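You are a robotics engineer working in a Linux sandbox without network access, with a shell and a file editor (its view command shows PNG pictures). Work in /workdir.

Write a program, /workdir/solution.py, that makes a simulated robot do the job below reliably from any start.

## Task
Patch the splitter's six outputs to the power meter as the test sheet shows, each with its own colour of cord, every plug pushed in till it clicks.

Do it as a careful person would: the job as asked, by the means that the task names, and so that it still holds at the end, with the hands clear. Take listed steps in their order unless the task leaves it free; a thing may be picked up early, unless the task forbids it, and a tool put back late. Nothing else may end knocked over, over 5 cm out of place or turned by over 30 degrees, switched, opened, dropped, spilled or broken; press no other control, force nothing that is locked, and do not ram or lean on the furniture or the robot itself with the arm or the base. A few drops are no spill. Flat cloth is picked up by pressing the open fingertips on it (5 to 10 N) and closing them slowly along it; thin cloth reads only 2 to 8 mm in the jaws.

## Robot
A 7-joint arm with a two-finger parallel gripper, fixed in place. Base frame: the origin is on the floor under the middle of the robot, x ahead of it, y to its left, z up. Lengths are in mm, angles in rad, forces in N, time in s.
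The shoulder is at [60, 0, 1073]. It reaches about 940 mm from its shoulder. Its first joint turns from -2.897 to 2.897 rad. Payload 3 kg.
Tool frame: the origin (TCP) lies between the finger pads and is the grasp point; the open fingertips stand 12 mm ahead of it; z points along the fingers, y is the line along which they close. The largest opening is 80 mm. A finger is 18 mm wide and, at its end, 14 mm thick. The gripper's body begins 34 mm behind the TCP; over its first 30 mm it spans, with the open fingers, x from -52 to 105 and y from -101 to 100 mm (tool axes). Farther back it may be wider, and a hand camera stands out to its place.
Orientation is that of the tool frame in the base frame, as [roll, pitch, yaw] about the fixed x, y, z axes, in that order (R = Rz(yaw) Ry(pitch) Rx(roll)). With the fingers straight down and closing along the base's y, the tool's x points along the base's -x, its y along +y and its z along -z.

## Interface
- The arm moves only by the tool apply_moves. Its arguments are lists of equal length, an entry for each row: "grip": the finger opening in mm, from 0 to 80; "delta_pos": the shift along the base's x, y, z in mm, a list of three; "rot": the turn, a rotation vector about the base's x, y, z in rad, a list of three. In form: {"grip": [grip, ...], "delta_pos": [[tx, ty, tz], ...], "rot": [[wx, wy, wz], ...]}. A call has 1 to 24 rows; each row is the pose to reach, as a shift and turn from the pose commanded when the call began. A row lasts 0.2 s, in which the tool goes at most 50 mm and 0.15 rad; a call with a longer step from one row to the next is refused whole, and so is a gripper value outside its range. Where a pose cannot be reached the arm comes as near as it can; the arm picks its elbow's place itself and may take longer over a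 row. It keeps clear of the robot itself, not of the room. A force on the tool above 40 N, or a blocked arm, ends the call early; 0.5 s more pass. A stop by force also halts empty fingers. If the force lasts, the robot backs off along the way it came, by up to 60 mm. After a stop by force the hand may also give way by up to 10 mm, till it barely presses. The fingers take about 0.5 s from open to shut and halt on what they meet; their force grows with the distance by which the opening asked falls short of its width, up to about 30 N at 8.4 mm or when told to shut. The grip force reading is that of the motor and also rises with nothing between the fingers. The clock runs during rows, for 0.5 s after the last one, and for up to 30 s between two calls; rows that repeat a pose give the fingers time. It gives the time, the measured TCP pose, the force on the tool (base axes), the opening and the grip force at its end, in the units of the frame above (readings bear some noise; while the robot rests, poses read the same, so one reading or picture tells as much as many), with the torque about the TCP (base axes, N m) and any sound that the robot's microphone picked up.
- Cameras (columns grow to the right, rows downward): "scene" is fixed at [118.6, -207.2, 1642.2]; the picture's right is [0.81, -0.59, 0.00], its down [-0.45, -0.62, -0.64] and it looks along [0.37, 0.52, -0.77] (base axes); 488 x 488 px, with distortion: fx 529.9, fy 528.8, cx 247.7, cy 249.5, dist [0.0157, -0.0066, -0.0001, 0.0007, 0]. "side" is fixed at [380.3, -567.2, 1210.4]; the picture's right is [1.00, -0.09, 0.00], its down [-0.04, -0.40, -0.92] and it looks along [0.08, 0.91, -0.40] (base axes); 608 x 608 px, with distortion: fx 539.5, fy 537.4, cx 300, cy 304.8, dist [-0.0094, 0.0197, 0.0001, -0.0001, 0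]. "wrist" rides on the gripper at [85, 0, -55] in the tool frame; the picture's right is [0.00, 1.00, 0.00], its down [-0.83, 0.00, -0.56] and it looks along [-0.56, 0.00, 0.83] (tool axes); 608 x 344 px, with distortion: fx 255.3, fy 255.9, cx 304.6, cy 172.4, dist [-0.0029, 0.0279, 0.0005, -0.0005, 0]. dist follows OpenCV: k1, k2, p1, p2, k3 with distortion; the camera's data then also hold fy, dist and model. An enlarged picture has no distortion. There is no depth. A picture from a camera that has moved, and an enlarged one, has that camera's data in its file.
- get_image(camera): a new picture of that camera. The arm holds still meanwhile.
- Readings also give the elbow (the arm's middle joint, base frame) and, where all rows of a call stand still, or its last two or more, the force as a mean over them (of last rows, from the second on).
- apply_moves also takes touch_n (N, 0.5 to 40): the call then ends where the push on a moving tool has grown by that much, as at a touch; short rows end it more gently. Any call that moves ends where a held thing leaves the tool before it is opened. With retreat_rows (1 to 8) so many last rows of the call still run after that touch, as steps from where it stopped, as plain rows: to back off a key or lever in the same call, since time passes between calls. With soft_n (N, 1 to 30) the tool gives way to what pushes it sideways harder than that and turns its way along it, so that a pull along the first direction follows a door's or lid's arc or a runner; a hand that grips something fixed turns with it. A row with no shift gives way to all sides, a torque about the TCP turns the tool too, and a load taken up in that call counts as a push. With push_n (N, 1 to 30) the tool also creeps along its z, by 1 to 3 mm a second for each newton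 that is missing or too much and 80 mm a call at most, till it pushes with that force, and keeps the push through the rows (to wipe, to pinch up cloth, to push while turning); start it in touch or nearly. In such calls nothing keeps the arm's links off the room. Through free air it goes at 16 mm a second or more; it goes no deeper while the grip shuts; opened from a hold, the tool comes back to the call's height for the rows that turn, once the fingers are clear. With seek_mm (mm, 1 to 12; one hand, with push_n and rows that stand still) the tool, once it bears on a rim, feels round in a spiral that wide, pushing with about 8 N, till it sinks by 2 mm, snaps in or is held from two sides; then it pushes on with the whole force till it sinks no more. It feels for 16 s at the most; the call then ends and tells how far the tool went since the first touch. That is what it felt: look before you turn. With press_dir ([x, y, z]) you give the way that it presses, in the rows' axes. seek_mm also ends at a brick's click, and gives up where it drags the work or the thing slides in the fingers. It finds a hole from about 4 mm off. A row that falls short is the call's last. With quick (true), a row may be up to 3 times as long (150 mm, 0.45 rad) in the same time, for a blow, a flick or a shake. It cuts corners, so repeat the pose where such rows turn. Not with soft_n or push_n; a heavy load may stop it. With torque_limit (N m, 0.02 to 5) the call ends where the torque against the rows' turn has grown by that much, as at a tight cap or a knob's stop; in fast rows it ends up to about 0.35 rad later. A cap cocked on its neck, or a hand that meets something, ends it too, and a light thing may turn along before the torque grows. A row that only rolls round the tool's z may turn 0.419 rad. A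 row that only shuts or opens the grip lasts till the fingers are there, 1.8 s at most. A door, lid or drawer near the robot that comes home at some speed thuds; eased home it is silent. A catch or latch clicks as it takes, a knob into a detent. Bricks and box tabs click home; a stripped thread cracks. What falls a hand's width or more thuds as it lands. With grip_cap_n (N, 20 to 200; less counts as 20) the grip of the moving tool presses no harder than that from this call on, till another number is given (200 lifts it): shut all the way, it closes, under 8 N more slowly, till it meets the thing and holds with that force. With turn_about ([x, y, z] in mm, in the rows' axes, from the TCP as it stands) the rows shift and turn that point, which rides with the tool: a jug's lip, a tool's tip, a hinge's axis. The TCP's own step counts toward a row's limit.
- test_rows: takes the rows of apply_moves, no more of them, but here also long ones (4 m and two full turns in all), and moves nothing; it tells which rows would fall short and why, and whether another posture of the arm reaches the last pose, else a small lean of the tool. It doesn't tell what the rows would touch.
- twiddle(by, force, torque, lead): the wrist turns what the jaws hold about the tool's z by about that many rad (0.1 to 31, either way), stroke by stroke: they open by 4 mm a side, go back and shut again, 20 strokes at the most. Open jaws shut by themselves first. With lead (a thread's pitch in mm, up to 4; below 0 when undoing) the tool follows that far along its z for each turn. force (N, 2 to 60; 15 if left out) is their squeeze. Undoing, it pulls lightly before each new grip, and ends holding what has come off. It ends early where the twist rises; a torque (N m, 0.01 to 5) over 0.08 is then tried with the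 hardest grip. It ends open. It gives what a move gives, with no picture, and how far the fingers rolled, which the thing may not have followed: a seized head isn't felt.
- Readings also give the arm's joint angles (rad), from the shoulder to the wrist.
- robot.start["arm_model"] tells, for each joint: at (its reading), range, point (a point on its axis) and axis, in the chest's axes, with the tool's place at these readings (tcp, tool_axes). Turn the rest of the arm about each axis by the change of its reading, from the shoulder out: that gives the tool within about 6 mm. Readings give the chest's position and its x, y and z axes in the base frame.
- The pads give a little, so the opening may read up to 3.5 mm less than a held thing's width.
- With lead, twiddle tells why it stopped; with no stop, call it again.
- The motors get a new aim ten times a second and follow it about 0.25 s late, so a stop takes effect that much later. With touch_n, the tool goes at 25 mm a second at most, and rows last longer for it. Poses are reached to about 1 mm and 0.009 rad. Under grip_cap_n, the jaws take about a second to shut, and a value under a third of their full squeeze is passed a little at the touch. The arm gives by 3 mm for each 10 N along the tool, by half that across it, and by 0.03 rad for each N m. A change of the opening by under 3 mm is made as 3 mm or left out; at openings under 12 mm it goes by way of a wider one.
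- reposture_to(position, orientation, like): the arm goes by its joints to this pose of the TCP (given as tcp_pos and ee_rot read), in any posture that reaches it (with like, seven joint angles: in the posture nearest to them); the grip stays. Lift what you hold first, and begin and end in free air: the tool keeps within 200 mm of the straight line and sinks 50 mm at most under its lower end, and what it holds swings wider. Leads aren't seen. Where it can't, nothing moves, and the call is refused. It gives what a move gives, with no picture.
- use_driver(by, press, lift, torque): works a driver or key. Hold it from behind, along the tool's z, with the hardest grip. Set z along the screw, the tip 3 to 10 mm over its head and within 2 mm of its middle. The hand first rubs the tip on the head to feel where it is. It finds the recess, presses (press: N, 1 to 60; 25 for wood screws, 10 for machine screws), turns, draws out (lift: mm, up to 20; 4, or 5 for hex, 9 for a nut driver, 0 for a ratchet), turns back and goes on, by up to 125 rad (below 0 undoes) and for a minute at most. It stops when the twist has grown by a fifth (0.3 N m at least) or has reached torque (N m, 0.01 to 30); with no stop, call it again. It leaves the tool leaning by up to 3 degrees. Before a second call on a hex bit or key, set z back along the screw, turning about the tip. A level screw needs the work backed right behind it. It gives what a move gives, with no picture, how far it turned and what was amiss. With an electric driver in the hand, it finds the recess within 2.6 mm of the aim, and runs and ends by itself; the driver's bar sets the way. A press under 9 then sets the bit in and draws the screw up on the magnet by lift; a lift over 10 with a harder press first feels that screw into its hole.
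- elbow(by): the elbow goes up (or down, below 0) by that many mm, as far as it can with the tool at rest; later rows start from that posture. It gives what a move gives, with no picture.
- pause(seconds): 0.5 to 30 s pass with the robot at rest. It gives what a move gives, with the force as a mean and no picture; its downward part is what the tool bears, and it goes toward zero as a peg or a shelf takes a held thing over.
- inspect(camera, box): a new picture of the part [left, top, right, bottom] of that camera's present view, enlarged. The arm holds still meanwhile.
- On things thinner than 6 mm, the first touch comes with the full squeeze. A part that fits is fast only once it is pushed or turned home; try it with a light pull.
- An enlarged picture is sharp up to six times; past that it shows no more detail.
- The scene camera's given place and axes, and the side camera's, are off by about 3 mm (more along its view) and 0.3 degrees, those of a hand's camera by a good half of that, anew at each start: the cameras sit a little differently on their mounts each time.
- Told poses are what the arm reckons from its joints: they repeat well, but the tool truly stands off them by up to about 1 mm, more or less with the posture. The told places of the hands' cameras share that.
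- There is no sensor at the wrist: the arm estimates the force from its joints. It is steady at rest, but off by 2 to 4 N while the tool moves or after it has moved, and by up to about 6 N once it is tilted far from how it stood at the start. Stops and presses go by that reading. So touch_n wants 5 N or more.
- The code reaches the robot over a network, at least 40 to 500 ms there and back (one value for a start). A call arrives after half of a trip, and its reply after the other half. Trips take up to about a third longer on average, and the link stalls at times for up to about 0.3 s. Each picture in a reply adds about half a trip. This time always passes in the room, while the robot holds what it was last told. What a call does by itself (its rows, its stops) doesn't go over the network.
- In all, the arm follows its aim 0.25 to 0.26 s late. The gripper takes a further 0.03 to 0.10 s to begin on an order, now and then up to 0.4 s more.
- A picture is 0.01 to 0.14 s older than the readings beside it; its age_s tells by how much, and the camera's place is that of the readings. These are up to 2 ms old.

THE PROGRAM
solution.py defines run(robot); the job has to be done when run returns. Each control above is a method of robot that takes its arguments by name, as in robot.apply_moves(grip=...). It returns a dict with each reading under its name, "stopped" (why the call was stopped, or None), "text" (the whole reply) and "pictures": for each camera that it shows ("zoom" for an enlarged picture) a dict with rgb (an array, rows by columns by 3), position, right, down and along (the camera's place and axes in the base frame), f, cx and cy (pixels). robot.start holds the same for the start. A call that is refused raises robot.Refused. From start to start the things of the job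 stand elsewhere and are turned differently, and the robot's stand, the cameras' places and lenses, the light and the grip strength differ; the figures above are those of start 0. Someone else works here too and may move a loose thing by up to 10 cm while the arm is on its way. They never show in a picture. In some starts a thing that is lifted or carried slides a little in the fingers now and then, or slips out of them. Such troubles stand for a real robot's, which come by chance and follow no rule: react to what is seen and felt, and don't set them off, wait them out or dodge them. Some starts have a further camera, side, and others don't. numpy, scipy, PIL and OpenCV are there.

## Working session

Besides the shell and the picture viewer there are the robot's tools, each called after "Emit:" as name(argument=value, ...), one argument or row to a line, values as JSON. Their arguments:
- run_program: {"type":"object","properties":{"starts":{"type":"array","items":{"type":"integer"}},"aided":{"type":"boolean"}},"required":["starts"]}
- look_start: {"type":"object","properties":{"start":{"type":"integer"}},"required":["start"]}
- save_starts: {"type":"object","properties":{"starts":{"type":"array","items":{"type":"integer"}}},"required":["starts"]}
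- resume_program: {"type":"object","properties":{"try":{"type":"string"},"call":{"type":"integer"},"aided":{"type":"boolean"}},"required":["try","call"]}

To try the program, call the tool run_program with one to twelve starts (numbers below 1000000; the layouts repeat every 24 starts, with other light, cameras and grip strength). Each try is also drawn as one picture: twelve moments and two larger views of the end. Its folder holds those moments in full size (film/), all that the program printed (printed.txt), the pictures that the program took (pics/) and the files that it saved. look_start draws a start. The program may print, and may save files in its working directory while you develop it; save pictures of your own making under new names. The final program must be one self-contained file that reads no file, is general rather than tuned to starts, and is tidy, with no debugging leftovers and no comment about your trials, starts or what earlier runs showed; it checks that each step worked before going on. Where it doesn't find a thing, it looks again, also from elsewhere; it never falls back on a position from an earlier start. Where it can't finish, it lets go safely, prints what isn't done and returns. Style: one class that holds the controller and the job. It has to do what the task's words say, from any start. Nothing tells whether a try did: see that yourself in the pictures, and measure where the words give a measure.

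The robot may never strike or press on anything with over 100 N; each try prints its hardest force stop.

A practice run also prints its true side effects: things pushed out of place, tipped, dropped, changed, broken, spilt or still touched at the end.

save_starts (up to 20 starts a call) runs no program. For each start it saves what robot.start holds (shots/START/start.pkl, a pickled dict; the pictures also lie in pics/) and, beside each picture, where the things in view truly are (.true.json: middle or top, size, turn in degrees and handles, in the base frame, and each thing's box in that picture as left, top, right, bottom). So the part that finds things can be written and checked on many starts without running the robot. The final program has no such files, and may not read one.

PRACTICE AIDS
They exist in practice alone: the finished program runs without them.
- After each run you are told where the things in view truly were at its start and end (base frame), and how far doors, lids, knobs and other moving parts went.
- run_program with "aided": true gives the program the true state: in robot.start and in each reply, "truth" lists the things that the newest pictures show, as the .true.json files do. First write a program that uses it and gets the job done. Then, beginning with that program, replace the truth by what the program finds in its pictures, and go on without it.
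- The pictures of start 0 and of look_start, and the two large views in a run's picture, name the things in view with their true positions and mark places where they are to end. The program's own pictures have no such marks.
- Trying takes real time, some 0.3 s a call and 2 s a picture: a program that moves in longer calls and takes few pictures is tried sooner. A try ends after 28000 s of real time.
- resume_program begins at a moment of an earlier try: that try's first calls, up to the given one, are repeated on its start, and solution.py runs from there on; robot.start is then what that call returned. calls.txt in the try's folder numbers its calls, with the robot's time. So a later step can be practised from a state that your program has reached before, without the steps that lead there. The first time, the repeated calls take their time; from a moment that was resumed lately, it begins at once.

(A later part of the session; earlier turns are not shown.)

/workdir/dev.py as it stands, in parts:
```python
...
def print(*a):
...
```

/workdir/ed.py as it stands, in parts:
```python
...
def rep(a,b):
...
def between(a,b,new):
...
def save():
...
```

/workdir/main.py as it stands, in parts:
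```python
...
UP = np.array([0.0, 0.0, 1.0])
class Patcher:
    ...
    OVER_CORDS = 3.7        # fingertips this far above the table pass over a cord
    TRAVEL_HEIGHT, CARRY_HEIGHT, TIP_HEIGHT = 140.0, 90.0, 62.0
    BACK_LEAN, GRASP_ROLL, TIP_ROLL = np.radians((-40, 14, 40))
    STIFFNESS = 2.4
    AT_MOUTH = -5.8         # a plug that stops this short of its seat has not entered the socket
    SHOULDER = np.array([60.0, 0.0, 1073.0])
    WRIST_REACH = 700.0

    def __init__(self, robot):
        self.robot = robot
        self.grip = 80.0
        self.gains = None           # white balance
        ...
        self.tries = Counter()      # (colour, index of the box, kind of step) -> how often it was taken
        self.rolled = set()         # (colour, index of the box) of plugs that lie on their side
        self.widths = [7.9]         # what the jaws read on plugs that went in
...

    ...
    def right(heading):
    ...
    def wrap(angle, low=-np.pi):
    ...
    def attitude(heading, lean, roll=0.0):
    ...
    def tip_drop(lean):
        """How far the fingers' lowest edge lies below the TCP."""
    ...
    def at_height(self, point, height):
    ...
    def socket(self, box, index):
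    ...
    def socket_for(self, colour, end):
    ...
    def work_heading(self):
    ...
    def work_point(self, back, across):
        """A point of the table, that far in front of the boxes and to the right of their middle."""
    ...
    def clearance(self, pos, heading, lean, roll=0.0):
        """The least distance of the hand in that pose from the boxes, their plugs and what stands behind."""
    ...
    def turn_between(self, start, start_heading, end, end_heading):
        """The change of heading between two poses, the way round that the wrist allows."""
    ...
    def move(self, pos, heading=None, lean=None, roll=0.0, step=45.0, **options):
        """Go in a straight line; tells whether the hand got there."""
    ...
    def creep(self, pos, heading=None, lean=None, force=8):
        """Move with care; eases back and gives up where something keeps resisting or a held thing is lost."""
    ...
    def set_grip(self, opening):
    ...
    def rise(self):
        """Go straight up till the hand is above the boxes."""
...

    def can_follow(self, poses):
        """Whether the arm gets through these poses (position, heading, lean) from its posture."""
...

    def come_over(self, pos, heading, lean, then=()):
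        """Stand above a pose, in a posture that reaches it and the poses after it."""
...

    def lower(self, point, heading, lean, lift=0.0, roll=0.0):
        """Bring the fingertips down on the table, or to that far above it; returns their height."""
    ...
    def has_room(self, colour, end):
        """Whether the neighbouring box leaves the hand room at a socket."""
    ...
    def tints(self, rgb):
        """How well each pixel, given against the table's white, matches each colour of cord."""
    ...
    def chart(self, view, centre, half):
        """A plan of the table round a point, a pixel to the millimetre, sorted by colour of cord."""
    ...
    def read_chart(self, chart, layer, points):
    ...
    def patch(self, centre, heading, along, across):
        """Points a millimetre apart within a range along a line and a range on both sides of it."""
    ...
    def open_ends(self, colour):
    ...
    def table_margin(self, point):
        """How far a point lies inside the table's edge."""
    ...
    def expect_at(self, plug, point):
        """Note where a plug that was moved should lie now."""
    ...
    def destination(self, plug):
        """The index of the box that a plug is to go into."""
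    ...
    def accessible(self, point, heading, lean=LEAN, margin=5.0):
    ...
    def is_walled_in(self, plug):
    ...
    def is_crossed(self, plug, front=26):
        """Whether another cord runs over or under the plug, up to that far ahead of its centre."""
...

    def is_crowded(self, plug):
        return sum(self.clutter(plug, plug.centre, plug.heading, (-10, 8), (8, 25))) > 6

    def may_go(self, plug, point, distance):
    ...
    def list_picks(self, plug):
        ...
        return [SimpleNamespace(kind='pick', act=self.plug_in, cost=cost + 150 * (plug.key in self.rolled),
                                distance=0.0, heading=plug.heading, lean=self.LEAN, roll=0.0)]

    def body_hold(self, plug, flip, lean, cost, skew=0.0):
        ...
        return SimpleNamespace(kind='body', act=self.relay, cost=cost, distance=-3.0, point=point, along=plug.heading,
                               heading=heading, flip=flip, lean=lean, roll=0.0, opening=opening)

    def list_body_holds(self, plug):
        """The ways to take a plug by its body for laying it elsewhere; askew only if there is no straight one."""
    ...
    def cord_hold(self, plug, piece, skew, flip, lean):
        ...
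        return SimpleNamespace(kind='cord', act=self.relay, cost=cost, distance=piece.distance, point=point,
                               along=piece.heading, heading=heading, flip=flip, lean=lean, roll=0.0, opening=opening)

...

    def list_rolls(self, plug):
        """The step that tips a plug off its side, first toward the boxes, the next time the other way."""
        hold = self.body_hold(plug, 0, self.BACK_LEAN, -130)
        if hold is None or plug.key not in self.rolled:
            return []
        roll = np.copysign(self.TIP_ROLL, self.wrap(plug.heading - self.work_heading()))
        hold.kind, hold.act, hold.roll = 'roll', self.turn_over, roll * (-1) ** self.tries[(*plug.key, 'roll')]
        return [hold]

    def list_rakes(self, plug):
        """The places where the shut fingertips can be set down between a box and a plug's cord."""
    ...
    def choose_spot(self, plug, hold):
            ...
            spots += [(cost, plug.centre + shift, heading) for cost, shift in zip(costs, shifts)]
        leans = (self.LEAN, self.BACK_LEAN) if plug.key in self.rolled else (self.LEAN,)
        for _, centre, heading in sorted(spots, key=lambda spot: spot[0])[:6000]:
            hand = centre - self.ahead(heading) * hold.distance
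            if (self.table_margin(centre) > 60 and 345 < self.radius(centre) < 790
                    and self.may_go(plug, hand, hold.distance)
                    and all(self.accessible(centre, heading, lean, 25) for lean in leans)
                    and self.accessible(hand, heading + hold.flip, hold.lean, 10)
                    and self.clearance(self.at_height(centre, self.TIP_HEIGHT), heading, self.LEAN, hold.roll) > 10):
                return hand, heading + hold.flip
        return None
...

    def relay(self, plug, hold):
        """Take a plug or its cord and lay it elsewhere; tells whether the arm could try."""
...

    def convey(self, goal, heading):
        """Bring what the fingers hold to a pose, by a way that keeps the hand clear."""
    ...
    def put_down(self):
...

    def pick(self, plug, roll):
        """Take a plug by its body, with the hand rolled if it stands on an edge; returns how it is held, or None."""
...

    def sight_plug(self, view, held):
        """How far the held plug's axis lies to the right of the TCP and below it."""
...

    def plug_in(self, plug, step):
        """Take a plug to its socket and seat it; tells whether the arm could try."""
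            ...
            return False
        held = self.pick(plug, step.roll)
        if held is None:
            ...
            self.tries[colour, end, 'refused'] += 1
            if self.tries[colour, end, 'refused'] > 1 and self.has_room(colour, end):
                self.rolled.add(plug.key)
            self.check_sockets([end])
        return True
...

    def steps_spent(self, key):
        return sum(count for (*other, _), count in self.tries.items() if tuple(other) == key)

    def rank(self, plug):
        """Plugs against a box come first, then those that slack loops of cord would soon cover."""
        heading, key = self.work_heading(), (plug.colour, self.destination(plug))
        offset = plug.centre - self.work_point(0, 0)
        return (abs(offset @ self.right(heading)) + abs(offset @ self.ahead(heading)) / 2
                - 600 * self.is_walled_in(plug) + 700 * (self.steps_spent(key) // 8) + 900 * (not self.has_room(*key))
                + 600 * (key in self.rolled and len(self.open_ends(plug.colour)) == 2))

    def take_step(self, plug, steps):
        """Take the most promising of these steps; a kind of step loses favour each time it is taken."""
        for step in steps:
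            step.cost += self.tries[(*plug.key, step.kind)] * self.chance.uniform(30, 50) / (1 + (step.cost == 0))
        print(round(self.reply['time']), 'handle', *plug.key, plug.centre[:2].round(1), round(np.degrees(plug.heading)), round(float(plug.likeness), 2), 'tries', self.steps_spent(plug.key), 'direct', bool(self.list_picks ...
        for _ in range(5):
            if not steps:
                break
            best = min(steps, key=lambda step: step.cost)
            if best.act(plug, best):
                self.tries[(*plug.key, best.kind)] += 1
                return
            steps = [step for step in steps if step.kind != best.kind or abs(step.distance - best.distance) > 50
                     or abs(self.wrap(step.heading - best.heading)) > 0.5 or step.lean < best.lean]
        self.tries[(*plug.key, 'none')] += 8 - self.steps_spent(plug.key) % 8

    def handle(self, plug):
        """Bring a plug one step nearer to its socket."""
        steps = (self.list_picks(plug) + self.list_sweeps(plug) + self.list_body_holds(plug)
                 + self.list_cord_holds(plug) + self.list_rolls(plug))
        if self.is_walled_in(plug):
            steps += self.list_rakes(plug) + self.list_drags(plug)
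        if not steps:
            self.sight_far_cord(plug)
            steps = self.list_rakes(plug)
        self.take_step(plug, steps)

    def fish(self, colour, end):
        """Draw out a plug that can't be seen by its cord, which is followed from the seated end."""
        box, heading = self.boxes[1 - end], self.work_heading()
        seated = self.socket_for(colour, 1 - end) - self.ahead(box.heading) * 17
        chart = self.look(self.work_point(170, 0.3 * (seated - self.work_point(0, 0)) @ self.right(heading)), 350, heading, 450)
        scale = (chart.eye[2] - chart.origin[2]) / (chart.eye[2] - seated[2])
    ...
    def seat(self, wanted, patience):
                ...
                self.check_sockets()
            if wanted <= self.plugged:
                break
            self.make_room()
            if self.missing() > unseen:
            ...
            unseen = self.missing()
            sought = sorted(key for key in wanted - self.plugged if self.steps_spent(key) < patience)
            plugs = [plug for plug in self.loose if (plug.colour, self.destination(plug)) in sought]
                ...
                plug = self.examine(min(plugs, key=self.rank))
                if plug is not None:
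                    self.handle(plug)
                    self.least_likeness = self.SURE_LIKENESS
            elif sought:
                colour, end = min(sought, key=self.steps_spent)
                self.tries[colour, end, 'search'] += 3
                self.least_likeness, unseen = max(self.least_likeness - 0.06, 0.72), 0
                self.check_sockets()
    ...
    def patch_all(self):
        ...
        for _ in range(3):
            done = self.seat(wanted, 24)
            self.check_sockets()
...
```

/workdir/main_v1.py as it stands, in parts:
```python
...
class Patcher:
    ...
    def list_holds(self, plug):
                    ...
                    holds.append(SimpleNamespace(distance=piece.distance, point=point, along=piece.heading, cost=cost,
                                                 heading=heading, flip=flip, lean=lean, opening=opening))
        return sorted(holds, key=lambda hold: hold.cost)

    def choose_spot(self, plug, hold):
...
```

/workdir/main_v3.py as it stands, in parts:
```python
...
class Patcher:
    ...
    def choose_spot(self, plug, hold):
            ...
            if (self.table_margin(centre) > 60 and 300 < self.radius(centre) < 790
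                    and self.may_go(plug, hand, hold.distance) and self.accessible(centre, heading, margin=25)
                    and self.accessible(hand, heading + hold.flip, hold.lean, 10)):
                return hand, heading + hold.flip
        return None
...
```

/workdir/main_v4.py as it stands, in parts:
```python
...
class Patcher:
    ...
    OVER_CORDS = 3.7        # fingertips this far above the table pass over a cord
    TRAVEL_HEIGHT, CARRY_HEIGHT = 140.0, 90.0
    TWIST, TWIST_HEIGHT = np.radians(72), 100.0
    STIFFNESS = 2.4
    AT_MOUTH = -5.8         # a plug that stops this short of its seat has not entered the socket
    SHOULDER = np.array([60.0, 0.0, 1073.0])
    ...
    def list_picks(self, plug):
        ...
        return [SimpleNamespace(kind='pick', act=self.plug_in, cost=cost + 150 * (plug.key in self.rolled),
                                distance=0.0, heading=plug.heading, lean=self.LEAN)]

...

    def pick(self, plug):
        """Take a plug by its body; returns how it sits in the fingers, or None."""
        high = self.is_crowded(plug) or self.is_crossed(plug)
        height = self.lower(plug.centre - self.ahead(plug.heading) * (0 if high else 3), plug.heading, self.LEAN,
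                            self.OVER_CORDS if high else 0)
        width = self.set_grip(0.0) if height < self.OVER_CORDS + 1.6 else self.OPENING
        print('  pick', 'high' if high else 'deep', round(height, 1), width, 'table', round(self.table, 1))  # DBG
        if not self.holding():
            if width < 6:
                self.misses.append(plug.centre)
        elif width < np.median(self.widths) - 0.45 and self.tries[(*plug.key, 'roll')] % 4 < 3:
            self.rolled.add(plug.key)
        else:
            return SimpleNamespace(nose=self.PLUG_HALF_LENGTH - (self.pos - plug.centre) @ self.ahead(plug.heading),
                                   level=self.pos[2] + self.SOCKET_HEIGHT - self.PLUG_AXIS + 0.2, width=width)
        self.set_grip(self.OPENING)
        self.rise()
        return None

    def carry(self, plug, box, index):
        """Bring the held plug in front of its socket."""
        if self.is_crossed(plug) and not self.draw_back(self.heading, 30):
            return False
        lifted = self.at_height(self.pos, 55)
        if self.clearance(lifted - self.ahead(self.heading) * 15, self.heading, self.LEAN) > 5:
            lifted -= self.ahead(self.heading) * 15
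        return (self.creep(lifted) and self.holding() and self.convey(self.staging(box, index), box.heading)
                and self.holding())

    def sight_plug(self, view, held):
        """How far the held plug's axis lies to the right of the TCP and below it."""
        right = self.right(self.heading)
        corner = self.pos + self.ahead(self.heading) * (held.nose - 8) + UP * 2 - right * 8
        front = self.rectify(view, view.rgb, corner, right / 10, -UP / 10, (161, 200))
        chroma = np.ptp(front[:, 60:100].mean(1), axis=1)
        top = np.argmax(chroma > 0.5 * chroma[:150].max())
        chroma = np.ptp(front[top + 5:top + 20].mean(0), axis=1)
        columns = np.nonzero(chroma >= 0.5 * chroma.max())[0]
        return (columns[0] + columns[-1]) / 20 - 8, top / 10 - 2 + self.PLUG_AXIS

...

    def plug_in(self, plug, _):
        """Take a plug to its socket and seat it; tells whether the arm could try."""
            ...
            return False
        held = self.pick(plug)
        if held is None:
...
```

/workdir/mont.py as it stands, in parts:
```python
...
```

View /workdir/v/a.png

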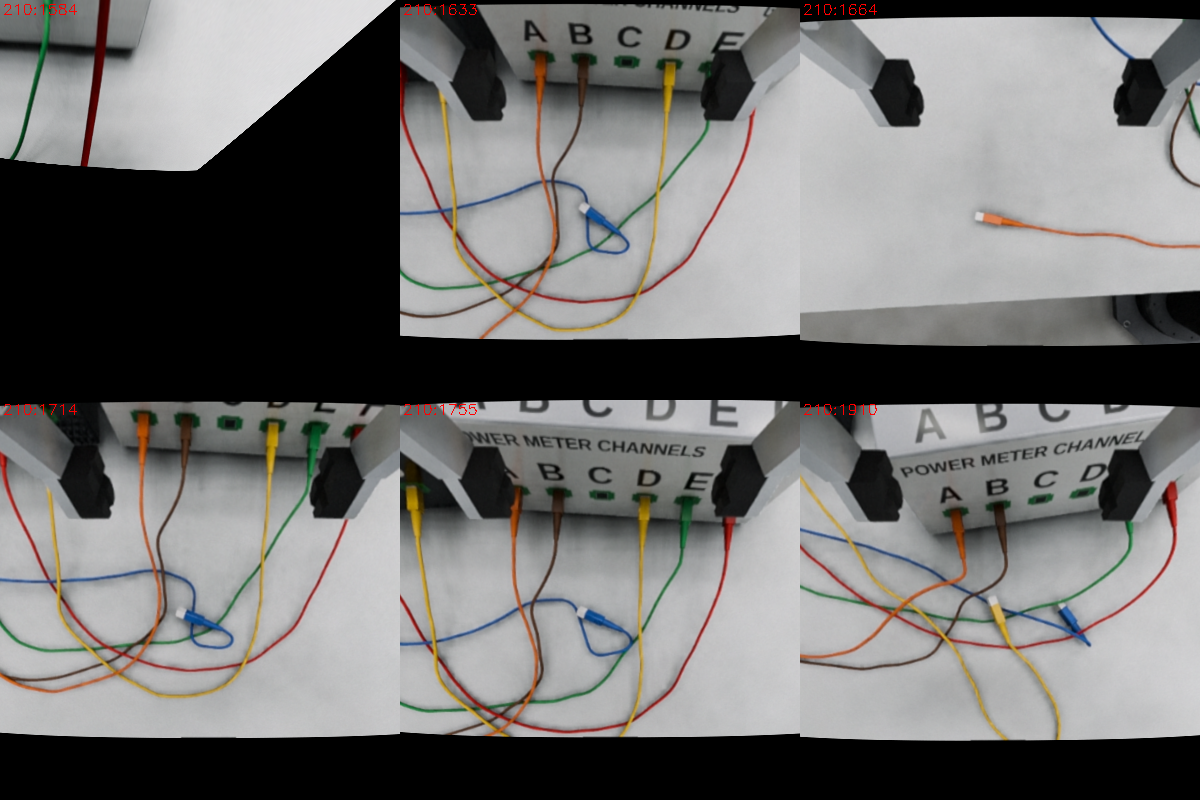

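```bash
cd /workdir && cat > _a.py <<'E'
import rl,cv2,numpy as np,sys
from mont import mont
ims=[]
for run,s,t0,t1 in (('074',210,1784,1803),('074',201,1140,1165)):
    P=rl.load(run,s,t0)
    for f in P.pics:
        t=P.times.get(rl.num(f),0)
        if t0<=t<=t1:
            im=cv2.imread(f); cv2.putText(im,f'{s}:{t}',(2,14),0,0.5,(0,0,255),1); ims.append(im)
print(len(ims))
mont(ims[:8],2,'v/a.png')
E
python3 _a.py; W=260 ./C 074 201 500 1700
```

```text
5
504 gre1 (533,298,-18) .99 t6 D|phigh 8.7 20 |
524 gre1 (534,298,-18) .99 t7 D|phigh 8.7 20 |
544 bro0 (152,659,138) .93 t0|R60 c44 112 sk-20 132 cord|h0.1|w1.6|
576 bro0 (124,632,130) .98 t1 D OK
621 gre0 (144,693,140) .98 t2 D|R40 c38 163 sk20 132 cord|h-0|w0.5|
654 ora1 (560,245,-32) .98 t0 D OK
706 blu1 (459,215,-48) .99 t0 D OK
755 bro1 (516,280,-32) .98 t0 D|sweep d 0 c56 stroke 81|h0.2|
782 bro1 (516,279,-30) .98 t1 D OK
829 gre1 (473,336,-12) .99 t8|R40 c33 -18 -18 cord|h0.1|w0.2|
862 red1 (532,385,-81) .87 t1|
870 red1 (532,386,-82) .89 t8|
873 gre0 (103,624,126) .98 t3 D OK
923 yel0 (112,686,121) .97 t0 D OK
977 gre1 (455,300,-24) .99 t9 D|R40 c69 -51 sk-20 -33 cord|h0.5|w1.1|
1007 gre1 (434,269,-31) .99 t10 D OK
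1062 red1 (537,385,-90) .81 t16 X|rake d 395 c181 stroke 180|h-0.4|
1095 red1 (539,385,-92) .87 t17|rake d 141.29583384631098 c179 stroke 97|h5.1|
1121 red1 (540,372,-18) .97 t18|R195 c85 46 46 cord|h0|w1.4|
1162 red1 (476,374,-154) .92 t19|R-3 c70 26 sk-180 312 body|h4.4|w10.4|@ 1191 pop None [-2, 0, 0]|
1194 red1 (532,355,-97) .94 t20 X|@ 1207 pop None [-2, 0, 1]|drag h3.9|rm 43.7 10.6 moved 0.7|rm 42.4 18.5 moved 33.5|check 0 [(3, 'blue', 0), (2.5, 'orange', 0), (3.3, 'green', 0), (2.6, 'brown', 0), (3.4, 'red', 0), (2.3, 'yel|S0|
1236 yel1 (498,360,91) .95 t1|rake d 30 c25 stroke 75|h-0.1|
1259 yel1 (446,327,104) .94 t2 D|sweep d 0 c25 stroke 97|h2.5|
1286 yel1 (474,397,66) .96 t3|R75 c45 61 58 cord|h-0|w2|
1316 yel1 (479,311,80) .97 t4 D OK
1361 gre1 (473,345,19) .93 t11 D X|R-3 c79 19 13 body|h3.8|w7.7|
1391 gre1 (474,284,13) .98 t12 D|R-3 c112 13 lean 8 13 body|h3.6|w7.7|
1417 gre1 (456,252,8) .98 t13 D|R55 c106 -63 sk-20 -47 cord|h0.6|w1.1|
1449 gre1 (436,265,-10) .99 t14 D|pdeep 0.2 7.7 |insert 0 0.1 z -0.3|OK|
1516 red1 (446,324,-114) .97 t21 X|R155 c102 54 54 cord|h2.3|w0|
1539 red1 (438,328,-109) .98 t22 X|drag h12.4|
1558 red1 (434,321,-113) .96 t23 X|R-3 c118 67 sk-180 lean 8 133 body|h3.7|w10.6|rm 43.9 10.7 moved 0.4|rm 42.5 14.6 moved 33.6|not done: the red plug at channel F|time 1594
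```

View /workdir/v/a.png

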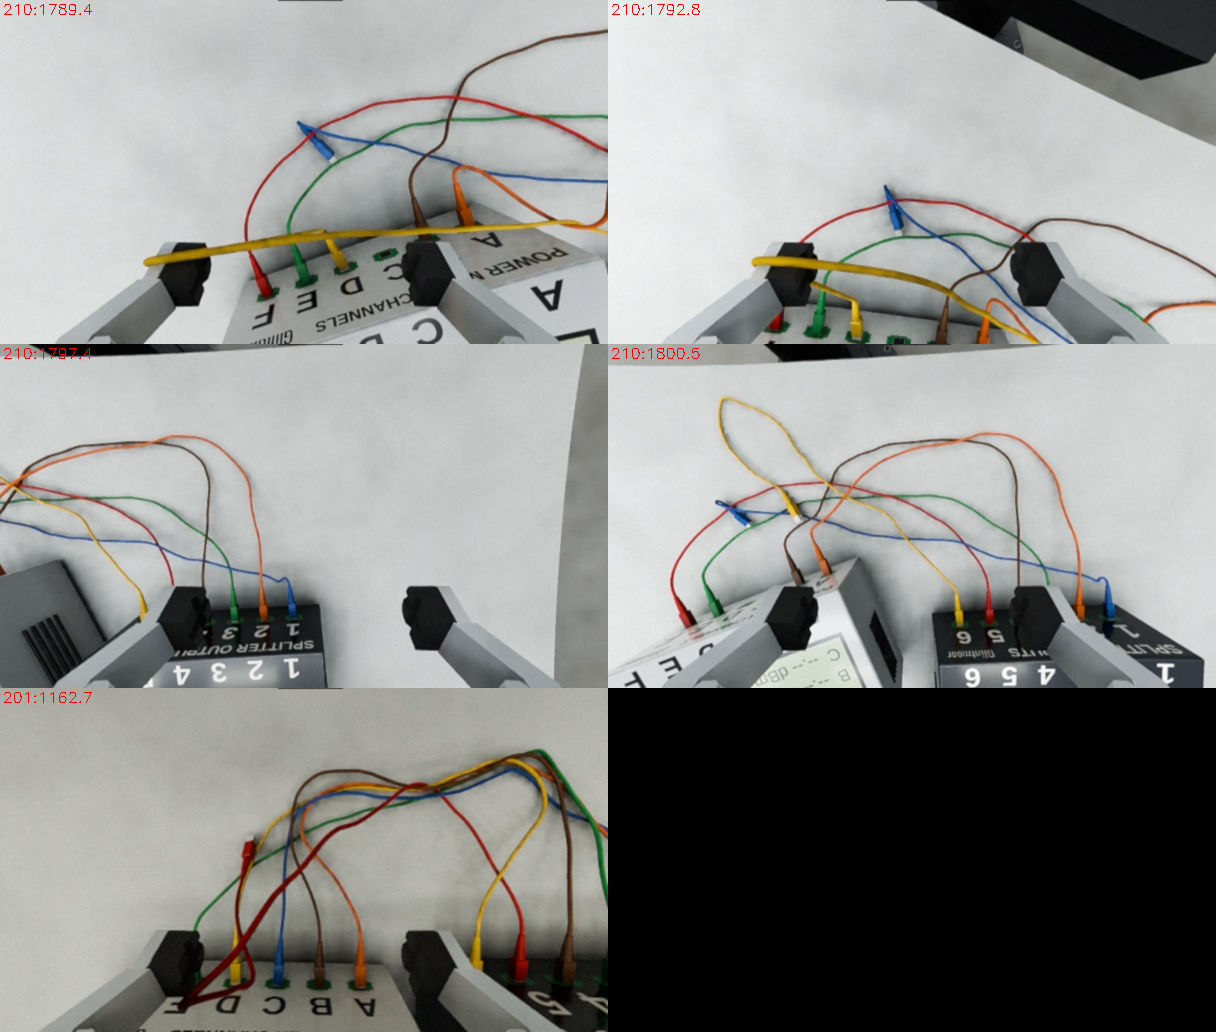

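```bash
cd /workdir && W=200 ./C 074 201 0 500; python3 pl.py 074 201 504 706 755 782 829 862
```

```text
60 red0 (277,669,133) .99 t0|rake d 155 c57 stroke 199|h0.9|
88 gre1 (606,348,-46) .97 t0|drag h8.9|
108 gre1 (596,340,-47) .99 t1|rake d 55 c20 stroke 108|h0.7|
132 gre1 (532,299,-16) .98 t2 D|phigh 8.6 20 |S1|
193 gre0 (205,772,130) .96 t0|rake d 20 c29 stroke 112|h0.2|
216 gre0 (128,707,126) .98 t1 D|sweep d 0 c25 stroke 52|h2.4|
243 red1 (651,262,-11) .99 t0|rake d 55 c15 stroke 66|h0.4|
266 red0 (256,570,65) .99 t1 D OK
309 blu0 (226,578,83) .98 t0 D OK
352 ora0 (175,538,103) .96 t0 D OK
401 yel1 (439,296,-27) .96 t0 D OK
446 gre1 (534,298,-18) .99 t3 D|phigh 8.7 20 |
466 gre1 (533,298,-18) .99 t4 D|R-3 c40 -18 -18 body|h8.7|
484 gre1 (533,299,-17) .98 t5 D|phigh 8.4 20 
```

View /workdir/v/a.png

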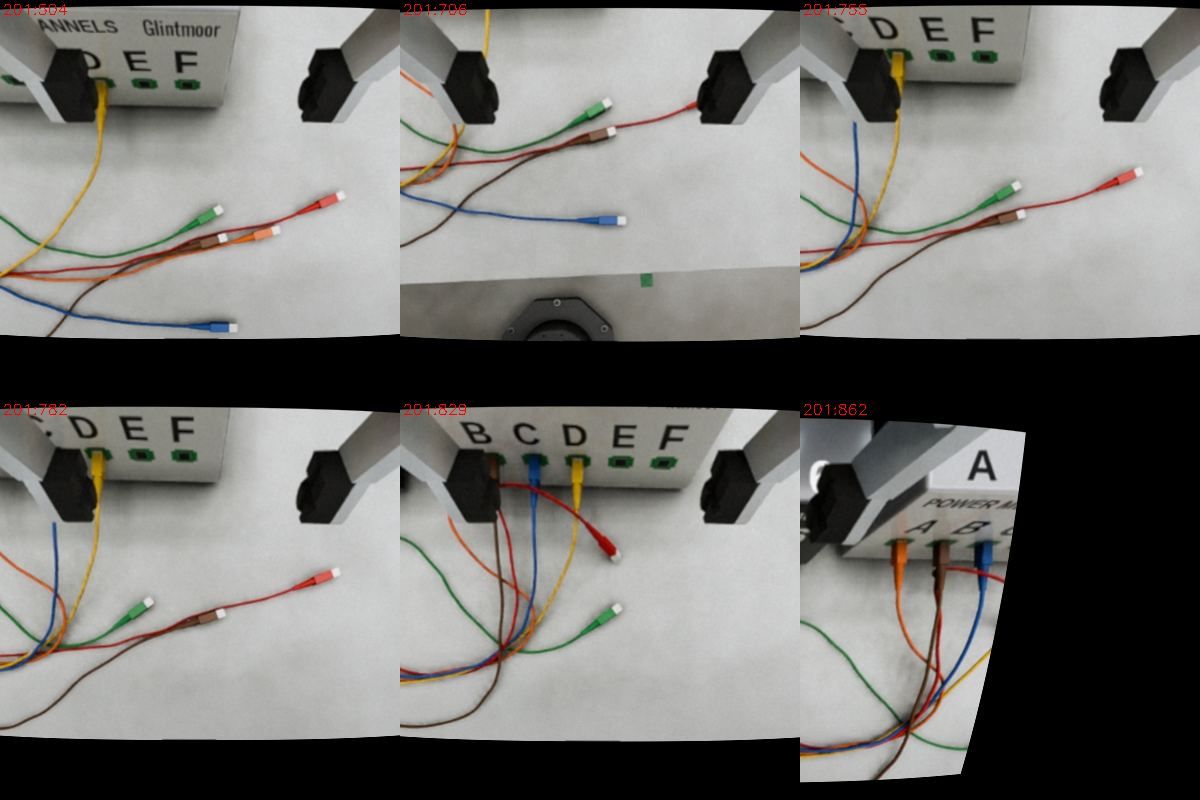

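```bash
cd /workdir && cat ed.py && cat > /tmp/e3.py <<'E'
from ed import *
# constants
rep('''    TRAVEL_HEIGHT, CARRY_HEIGHT, TIP_HEIGHT = 140.0, 90.0, 62.0
    BACK_LEAN, GRASP_ROLL, TIP_ROLL = np.radians((-40, 14, 40))
''','''    TRAVEL_HEIGHT, CARRY_HEIGHT = 140.0, 90.0
    SKIM_HEIGHT = 62.0      # with the TCP this high the fingers pass over the cords that hang from the sockets
    GRASP_ROLL, TURN_ROLL = np.radians((14, 65))
''')
rep('''    WRIST_REACH = 700.0
''','''    WRIST_REACH = 700.0

    # When to give up: steps for one plug, and seconds in all.
    PATIENCE, TIME_LIMIT = 48, 4500.0
''')
rep('''        self.rolled = set() ''','''        self.steps = Counter()      # (colour, index of the box) -> steps taken for that plug
        self.setbacks = Counter()   # the same, with more for steps that came to nothing; puts a plug back in the queue
        self.urgent = set()         # plugs that others wait for
        self.rolled = set() ''')
# can_follow with roll
between('''    def can_follow(self, poses):''','''    def come_over(''','''    def can_follow(self, poses, roll=0.0):
        """Whether the arm gets through these poses (position, heading, lean) from its posture."""
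        pos, heading, lean = self.pos, self.heading, self.lean
        shifts, turns = [], []
        for end, end_heading, end_lean in poses:
            turn = self.turn_between(pos, heading, end, end_heading)
            for share in (0.5, 1.0):
                shifts.append((pos + share * (end - pos) - self.pos).tolist())
                turns.append((self.attitude(heading + share * turn, lean + share * (end_lean - lean), share * roll)
                              * self.rot.inv()).as_rotvec().tolist())
            pos, heading, lean = end, end_heading, end_lean
        answer = self.robot.test_rows(grip=[self.grip] * len(shifts), delta_pos=shifts, rot=turns)
        return 'would fall short' not in answer

''')
rep('''                                distance=0.0, heading=plug.heading, lean=self.LEAN, roll=0.0)]''','''                                distance=0.0, heading=plug.heading, lean=self.LEAN)]''')
rep('''heading=heading, flip=flip, lean=lean, roll=0.0, opening=opening)

    def list_body_holds''','''heading=heading, flip=flip, lean=lean, opening=opening)

    def list_body_holds''')
rep('''along=piece.heading, heading=heading, flip=flip, lean=lean, roll=0.0, opening=opening)''','''along=piece.heading, heading=heading, flip=flip, lean=lean, opening=opening)''')
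between('''    def list_rolls(self, plug):''','''    def list_rakes(''','''    def list_rolls(self, plug):
        """The ways to take a plug that lies on its side for turning it over."""
        holds = self.list_body_holds(plug) if plug.key in self.rolled else []
        for hold in holds:
            hold.kind, hold.act, hold.cost = 'roll', self.turn_over, hold.cost - 300
        return holds

''')
rep('''        leans = (self.LEAN, self.BACK_LEAN) if plug.key in self.rolled else (self.LEAN,)
''','')
rep('''                    and self.may_go(plug, hand, hold.distance)
                    and all(self.accessible(centre, heading, lean, 25) for lean in leans)
                    and self.accessible(hand, heading + hold.flip, hold.lean, 10)
                    and self.clearance(self.at_height(centre, self.TIP_HEIGHT), heading, self.LEAN, hold.roll) > 10):
''','''                    and self.may_go(plug, hand, hold.distance) and self.accessible(centre, heading, margin=25)
                    and self.accessible(hand, heading + hold.flip, hold.lean, 10)):
''')
between('''    def relay(self, plug, hold):''','''    def convey(self, goal, heading):''','''    def take_hold(self, plug, hold):
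        """Come down on a plug or its cord and shut the fingers, unless something is in their way."""
        by_body = hold.kind != 'cord'
        height = self.lower(hold.point, hold.heading, hold.lean, self.OVER_CORDS if by_body else 0)
        print('  height', round(height, 1))  # DBG
        if height > (7 if by_body else 3.5):
            self.setbacks[plug.key] += 2
            self.rise()
            return False
        self.set_grip(0.0)
        print('  width', self.reply['grip_width'])  # DBG
        return True

    def lift_off(self, heading, distance):
        """Raise what the fingers hold, first drawing it that far back from under what lies on it."""
        back = self.pos - self.ahead(heading) * distance + UP * 6
        if distance and self.clearance(back, self.heading, self.lean) > 3 and not self.creep(back):
            return False
        lifted = self.at_height(self.pos, self.SKIM_HEIGHT)
        back = lifted - self.ahead(heading) * 15
        return self.creep(back if self.clearance(back, self.heading, self.lean) > 5 else lifted)

    def relay(self, plug, hold):
        """Take a plug or its cord and lay it elsewhere; tells whether the arm could try."""
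        towing = hold.distance > 80
        spot = (self.choose_tow if towing else self.choose_spot)(plug, hold)
        if spot is None:
            return False
        hand, heading = spot
        floor = self.tip_drop(hold.lean)
        self.grip = hold.opening
        print('  relay d', hold.distance, 'cost', round(hold.cost), 'at', hold.point[:2].round(), round(np.degrees(hold.heading)), 'skew', round(np.degrees(self.wrap(hold.heading - hold.along))), 'lean', round(np.degrees(hold.lean)), 'to', hand[:2].round(), round(np.degrees(heading)), hold.kind)  # DBG
        if not self.come_over(self.at_height(hold.point, floor), hold.heading, hold.lean,
                              [(self.at_height(hand, floor + 5), heading, hold.lean)]):
            return False
        if self.take_hold(plug, hold):
            if self.lift_off(hold.along, 45 * self.is_crossed(plug)):
                self.convey(self.at_height(hand, self.SKIM_HEIGHT), heading)
            trail = (plug.centre - self.pos) if towing else self.ahead(self.heading - hold.flip)
            self.expect_at(plug, self.pos + trail * hold.distance / np.linalg.norm(trail))
            self.put_down()
        return True

    def choose_stretch(self, plug, hold):
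        """Where to bring the hand so that a plug's cord runs straight from its seated end over the open table."""
        colour, end = plug.key
        anchor = self.socket_for(colour, 1 - end) - self.ahead(self.boxes[1 - end].heading) * 42
        for angle in np.radians((108, 104, 112, 100, 117, 96, 123, 130)) * (1 if end else -1):
            heading = self.work_heading() - angle
            hands = [anchor + self.ahead(heading) * (self.TAUT_SPAN - slack) for slack in (60, 0)]
            if all(self.table_margin(hand) > 50 and self.accessible(hand, heading + hold.flip, hold.lean, 10)
                   and self.accessible(hand, heading, margin=15) for hand in hands):
                return hands[0], heading + hold.flip
        return None

    def stretch(self, line):
        """Draw the held plug on along that heading till its cord is taut, then slacken it a little."""
        start = self.pos
        if self.creep(start + self.ahead(line) * 38):
            self.move(start + self.ahead(line) * 68, step=1.0, touch_n=5)
        print('  taut', round(np.linalg.norm(self.pos - start) - 60, 1), str(self.reply['stopped'])[:12], self.force)  # DBG
        self.move(self.pos - self.ahead(line) * 15)

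    def roll_height(self, roll):
        """How high the TCP has to be for the hand to clear the table at that roll."""
        return max(12 - self.attitude(0.0, self.lean, roll).apply(self.hull)[:, 2].min(), self.SKIM_HEIGHT)

    def tip_out(self, side):
        """Roll the hand far over, to that side if it can, and let the held plug slide out onto its next face."""
        for roll in (side * self.TURN_ROLL, -side * self.TURN_ROLL):
            pos = self.at_height(self.pos, self.roll_height(roll))
            print('  tip?', round(np.degrees(roll)), round(self.clearance(pos, self.heading, self.lean, roll)))  # DBG
            if (self.clearance(pos, self.heading, self.lean, roll) > 8
                    and self.can_follow([(pos, self.heading, self.lean)], roll)):
                self.move(pos)
                self.move(pos, roll=roll, touch_n=14)
                print('  tip', round(np.degrees(self.roll)), round(self.pos[2] - self.table), str(self.reply['stopped'])[:12], self.reply['grip_width'])  # DBG
                self.set_grip(45.0)
                self.move(self.pos - self.rot.apply(UP) * 30 + UP * 10, roll=self.roll)
                self.move(self.at_height(self.pos, self.TRAVEL_HEIGHT + 30), roll=self.roll)
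                self.move(self.pos)
                return True
        return False

    def turn_over(self, plug, hold):
        """Turn a plug off its side; tells whether the arm could try.

        Bends in its cord would turn it back, so the cord is first drawn straight if its other end is seated.
        """
        anchored = len(self.open_ends(plug.colour)) == 1
        spot = (self.choose_stretch if anchored else self.choose_spot)(plug, hold)
        if spot is None:
            return False
        hand, heading = self.at_height(spot[0], self.SKIM_HEIGHT), spot[1]
        self.grip = hold.opening
        print('  turn cost', round(hold.cost), 'at', hold.point[:2].round(), round(np.degrees(hold.heading)), 'flip', bool(hold.flip), 'lean', round(np.degrees(hold.lean)), 'to', hand[:2].round(), round(np.degrees(heading)), anchored)  # DBG
        if not self.come_over(self.at_height(hold.point, self.tip_drop(hold.lean)), hold.heading, hold.lean,
                              [(hand, heading, hold.lean)]):
            return False
        if self.take_hold(plug, hold):
            arrived = self.lift_off(hold.along, 45 * self.is_crossed(plug)) and self.convey(hand, heading)
            if arrived and anchored:
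                self.stretch(heading - hold.flip)
            self.expect_at(plug, self.pos)
            if arrived and self.tip_out((-1) ** self.tries[(*plug.key, 'roll')]):
                self.rolled.discard(plug.key)
                self.tries[(*plug.key, 'pick')] = 0
            else:
                self.put_down()
        return True

''')
between('''    def pick(self, plug, roll):''','''    def sight_plug(''','''    def pick(self, plug):
        """Take a plug by its body, with the hand rolled if it stands on an edge; returns how it is held, or None."""
        floor = self.at_height(plug.centre, self.tip_drop(self.LEAN))
        width = self.grasp(plug, self.is_crowded(plug) or self.is_crossed(plug))
        on_edge = 9.4 <= width < 11.5
        for roll in (self.GRASP_ROLL, -self.GRASP_ROLL) if on_edge else ():
            if not self.is_upright(width) and self.clearance(floor, plug.heading, self.LEAN, roll) > 5:
                self.set_grip(self.NARROW)
                width = self.grasp(plug, False, roll)
        if self.is_upright(width):
            self.rolled.discard(plug.key)
            return SimpleNamespace(
                nose=self.PLUG_HALF_LENGTH - (self.pos - plug.centre) @ self.ahead(plug.heading), width=width,
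                level=self.pos[2] + self.SOCKET_HEIGHT - self.PLUG_AXIS + 0.2 - 5 * abs(self.roll))
        if self.holding() or on_edge and self.tries[(*plug.key, 'pick')] > 1:
            self.note_rolled(plug)
        elif width < 6:
            self.misses.append(plug.centre)
        else:
            self.setbacks[plug.key] += 2
        self.set_grip(self.OPENING)
        self.rise()
        return None

    def is_upright(self, width):
        """Whether the jaws' reading is that of a plug's width, and not of its lesser height or its diagonal."""
        return np.median(self.widths) - 0.47 < width < 9.4

    def note_rolled(self, plug):
        """Have a plug turned over before other cords bury it, and the other end of its cord seated for that."""
        self.rolled.add(plug.key)
        self.urgent |= {(plug.colour, 0), (plug.colour, 1)}

    def carry(self, plug, box, index):
        """Bring the held plug in front of its socket."""
        return (self.lift_off(self.heading, 30 * self.is_crossed(plug)) and self.holding()
                and self.convey(self.staging(box, index), box.heading) and self.holding())

''')
rep('''    def plug_in(self, plug, step):''','''    def plug_in(self, plug, _):''')
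rep('''held = self.pick(plug, step.roll)''','''held = self.pick(plug)''')
rep('''            if self.tries[colour, end, 'refused'] > 1 and self.has_room(colour, end):
                self.rolled.add(plug.key)
''','''            if self.tries[colour, end, 'refused'] % 3 == 0 and self.has_room(colour, end):
                self.note_rolled(plug)
''')
between('''    def steps_spent(self, key):''','''    def handle(self, plug):''','''    def rank(self, plug):
        """Plugs against a box come first, then those that slack loops of cord would soon cover."""
        heading, key = self.work_heading(), (plug.colour, self.destination(plug))
        offset = plug.centre - self.work_point(0, 0)
        return (abs(offset @ self.right(heading)) + abs(offset @ self.ahead(heading)) / 2
                - 600 * self.is_walled_in(plug) - 900 * (key in self.urgent) + 700 * (self.setbacks[key] // 8)
                + 1800 * (not self.has_room(*key)) + 1200 * (key in self.rolled and len(self.open_ends(plug.colour)) == 2))

    def gives_way(self, plug):
        """Let other plugs go first whose cords lie against this one and would be carried along with it."""
        beside = self.patch(plug.centre, plug.heading, (-20, 22), (5, 10))
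        ahead = {(colour, plug.key[1]) for colour, tint in plug.chart.tints.items()
                 if colour != plug.colour and (self.read_chart(plug.chart, tint, beside) > 0.35).sum() > 12}
        ahead -= self.plugged | self.urgent
        if not ahead or plug.key in self.urgent or self.is_walled_in(plug):
            return False
        print(round(self.reply['time']), 'gives way', plug.key, ahead)  # DBG
        self.urgent |= ahead
        return True

    def take_step(self, plug, steps):
        """Take the most promising of these steps; a kind of step loses favour each time it is taken."""
        for step in steps:
            step.cost += self.tries[(*plug.key, step.kind)] * self.chance.uniform(30, 50) / (1 + (step.cost == 0))
        print(round(self.reply['time']), 'handle', *plug.key, plug.centre[:2].round(1), round(np.degrees(plug.heading)), round(float(plug.likeness), 2), 'tries', self.steps[plug.key], 'direct', bool(self.list_picks(plug)), 'crossed', self.is_crossed(plug), 'cord', len(plug.cord) * 5, {k: round(min(s.cost for s in steps if s.kind == k)) for k in {s.kind for s in steps}})  # DBG
        self.steps[plug.key] += 1
        self.setbacks[plug.key] += 1
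        for _ in range(5):
            if not steps:
                break
            best = min(steps, key=lambda step: step.cost)
            if best.act(plug, best):
                self.tries[(*plug.key, best.kind)] += 1
                return
            steps = [step for step in steps if step.kind != best.kind or abs(step.distance - best.distance) > 50
                     or abs(self.wrap(step.heading - best.heading)) > 0.5 or step.lean < best.lean]
        self.steps[plug.key] += 2
        self.setbacks[plug.key] += -self.setbacks[plug.key] % 8

''')
rep('''            if wanted <= self.plugged:
                break
''','''            if wanted <= self.plugged or self.reply['time'] > self.robot.start['time'] + self.TIME_LIMIT:
                break
''')
rep('''if self.steps_spent(key) < patience)''','''if self.steps[key] < patience)''')
rep('''                if plug is not None:
                    self.handle(plug)''','''                if plug is not None and not (len(wanted) > 1 and self.gives_way(plug)):
                    self.handle(plug)''')
rep('''                colour, end = min(sought, key=self.steps_spent)
                self.tries[colour, end, 'search'] += 3
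''','''                colour, end = min(sought, key=lambda key: self.steps[key])
                self.steps[colour, end] += 5
''')
rep('''done = self.seat(wanted, 24)''','''done = self.seat(wanted, self.PATIENCE)''')
save()
E
PYTHONPATH=/workdir python3 /tmp/e3.py; grep -n "steps_spent\|draw_back\|BACK_LEAN\|TIP_\|\.roll\b" main.py | cut -c1-150; cat lg.py
```

```text
"""tiny editor for main.py"""
s=open('/workdir/main.py').read()
def rep(a,b):
    global s
    assert s.count(a)==1,(s.count(a),a)
    s=s.replace(a,b)
def between(a,b,new):
    global s
    assert s.count(a)==1,(s.count(a),a)
    i=s.index(a); j=s.index(b,i)
    s=s[:i]+new+s[j:]
def save():
    open('/workdir/main.py','w').write(s); compile(s,'main','exec')
199:        self.heading, self.roll, pitch = self.rot.as_euler('ZXY')
219:        start, angles = self.pos, np.array([self.heading, self.lean, self.roll])
220:        change = np.array([self.turn_between(start, self.heading, pos, heading), lean - self.lean, roll - self.roll])
221:        angle = np.hypot(change[0], np.abs(change[1:]).sum()) + abs(change[0]) * abs(np.sin(self.roll))
1223:                print('  tip', round(np.degrees(self.roll)), round(self.pos[2] - self.table), str(self.reply['stopped'])[:12], self.reply['grip_w
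1225:                self.move(self.pos - self.rot.apply(UP) * 30 + UP * 10, roll=self.roll)
1226:                self.move(self.at_height(self.pos, self.TRAVEL_HEIGHT + 30), roll=self.roll)
1348:                level=self.pos[2] + self.SOCKET_HEIGHT - self.PLUG_AXIS + 0.2 - 5 * abs(self.roll))
"""lg.py RUN START [t0 t1]: compact log"""
import sys,re
L=open(f'runs/{sys.argv[1]}_start{sys.argv[2]}/log.txt').read().split('\n')
t0,t1=(int(sys.argv[3]),int(sys.argv[4])) if len(sys.argv)>3 else (0,1e9)
out=[];t=0;prev=''
for l in L:
    l=l.strip()
    if not l or re.match(r'(press|wiggle|refit|seated|sheet|pads|table|check 0 \[\]|grip seated)',l) or 'snap' in l or 'changed by as much' in l: continue
    m=re.match(r'(\d+) handle (\w+) (\d) \[\s*(\S+)\s+(\S+)\s*\] (\S+) (\S+) tries (\d+) direct (\w+) crossed (\w+)(.*)',l)
    if m:
        t=int(m[1]); l=f"\n{t} {m[2][:3]}{m[3]} ({float(m[4]):.0f},{float(m[5]):.0f},{m[6]}) {m[7][1:]} t{m[8]}{' D' if m[9]=='True' else ''}{' X' if m[10]=='True' else ''}"
    elif l.startswith('survey'):
        m=re.match(r'survey (\d+) missing (-?\d+)',l); t=int(m[1]); l=f'S{m[2]}'
    elif l.startswith("lift"):
        n=re.findall(r"need (\S+) spare (\S+)",l)[0]; l=f"L{float(n[0]):.0f}/{float(n[1]):.0f}"
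    else:
        l=re.sub(r'np.float64|table 7[\d.]*|None stopped in row \d*:|the force on the tool |lean 27 |lateral |\.0\b|\.(?=[ \]])','',l)
        l=re.sub(r'the (\w+) plug at (.*) clicked in','OK',l); l=re.sub(r' +',' ',l).replace('[ ','[')
        l=l.replace('relay d ','R').replace(' cost ',' c').replace('height ','h').replace(' width ',' w').replace('not there','no').replace(' skew ',' sk')[:110]
    if t0<=t<=t1: out.append(l)
s=' |'.join(out); s=re.sub(r'((?: \|S\d \|no \w+ )\[[^\]]*\])(?: \|S\d \|no \w+ \[[^\]]*\]){2,}',r'\1 ...',s)
print(s)
```

```bash
cd /workdir && cat > /tmp/e4.py <<'E'
from ed import *
rep('''        self.urgent = set()         # plugs that others wait for
''','''        self.lead = Counter()       # how far a plug has been put forward in the queue
''')
rep('''        self.urgent |= {(plug.colour, 0), (plug.colour, 1)}
''','''        self.lead[plug.colour, 0] = self.lead[plug.colour, 1] = 900
''')
rep('''- 900 * (key in self.urgent) + 700''','''- self.lead[key] + 700''')
between('''    def gives_way(self, plug):''','''    def take_step(''','''    def gives_way(self, plug):
        """Let other plugs go first whose cords lie on or against this one and would be carried along with it."""
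        others = [other for other in self.loose if other.colour != plug.colour
                  and self.destination(other) == plug.key[1] and self.is_touched(plug, other.colour)]
        if not others or self.is_walled_in(plug) or self.tries[(*plug.key, 'wait')] > 1:
            return False
        print('gives way', round(self.reply['time']), plug.key, [other.colour for other in others])  # DBG
        self.tries[(*plug.key, 'wait')] += 1
        for other in others:
            self.lead[other.colour, plug.key[1]] += np.clip(self.rank(other) - self.rank(plug) + 150, 0, 800)
        return True

''')
rep('''    def is_crowded(self, plug):''','''    def is_touched(self, plug, colour):
        """Whether a cord of that colour runs over the plug or close along its side."""
        top, beside = (self.read_chart(plug.chart, plug.chart.tints[colour], self.patch(
            plug.centre, plug.heading, (-20, 18), across)) > 0.35 for across in ((0, 1), (5, 10)))
        least, most = sorted(side.sum() for side in np.split(beside, 2))
        return top.sum() > 4 and least > 4 or most > 25 and least < 5

    def is_crowded(self, plug):''')
save()
E
PYTHONPATH=/workdir python3 /tmp/e4.py; cat off.py; cat > _a.py <<'E'
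import rl,off,re,glob,cv2,numpy as np,sys
from types import SimpleNamespace as NS
from mont import mont
ims=[];n=0
for d in sorted(glob.glob('runs/07[34]_start*')):
    run,s=d[5:8],int(d.split('start')[1])
    for l in open(d+'/log.txt'):
        m=re.match(r'(\d+) handle (\w+) (\d) \[\s*(\S+)\s+(\S+?)\s*\] (\S+) \S+ tries \d+ direct True',l)
        if not m: continue
        t=int(m[1]); P=rl.load(run,s,t); v=off.see(P,rl.pic_at(P,t)); c=np.array([float(m[4]),float(m[5]),P.table+4]); n+=1
        ch=P.chart(v,c,70); plug=NS(colour=m[2],centre=c,heading=np.radians(float(m[6])),chart=ch)
        hit=[k for k in P.sheet if k!=m[2] and (k,int(m[3])) not in P.plugged and P.is_touched(plug,k)]
        if hit:
            im=cv2.resize(np.clip(ch.rgb[20:120,20:120,::-1]*200,0,255).astype(np.uint8),(200,200),interpolation=cv2.INTER_CUBIC)
            cv2.putText(im,f'{s}:{t} {m[2][:3]}<'+','.join(k[:3] for k in hit),(2,14),0,0.45,(0,0,0),1); ims.append(im)
print(n,len(ims)); mont(ims[:36],6,'v/a.png')
E
time python3 _a.py
```

```text
"""offline helpers: a Patcher that looks at saved pictures"""
import json,pickle,glob,cv2,numpy as np,time
from types import SimpleNamespace as NS
from scipy.spatial.transform import Rotation
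import main
def data(f):
    d=json.load(open(f[:-4]+'.json')); d['rgb']=cv2.imread(f)[...,::-1].copy(); return d
def mk():
    st=pickle.load(open('shots/0/start.pkl','rb')); return main.Patcher(NS(start=st,Refused=Exception))
def see(P,f,grip=80):
    d=data(f)
    if 'dist' in d:
        A=np.array([d['right'],d['down'],d['along']]); T=np.array([[0,1,0],[-.829,0,-.559],[-.559,0,.829]])
        R=Rotation.from_matrix(A.T@T); P.note(dict(tcp_pos=np.array(d['position'])-R.apply(P.CAMERA),ee_rot=R.as_euler('xyz'),force=[0,0,0],grip_width=grip))
    return P.develop(d)
383 97
real	0m36.397s
user	0m35.420s
sys	0m0.774s
```

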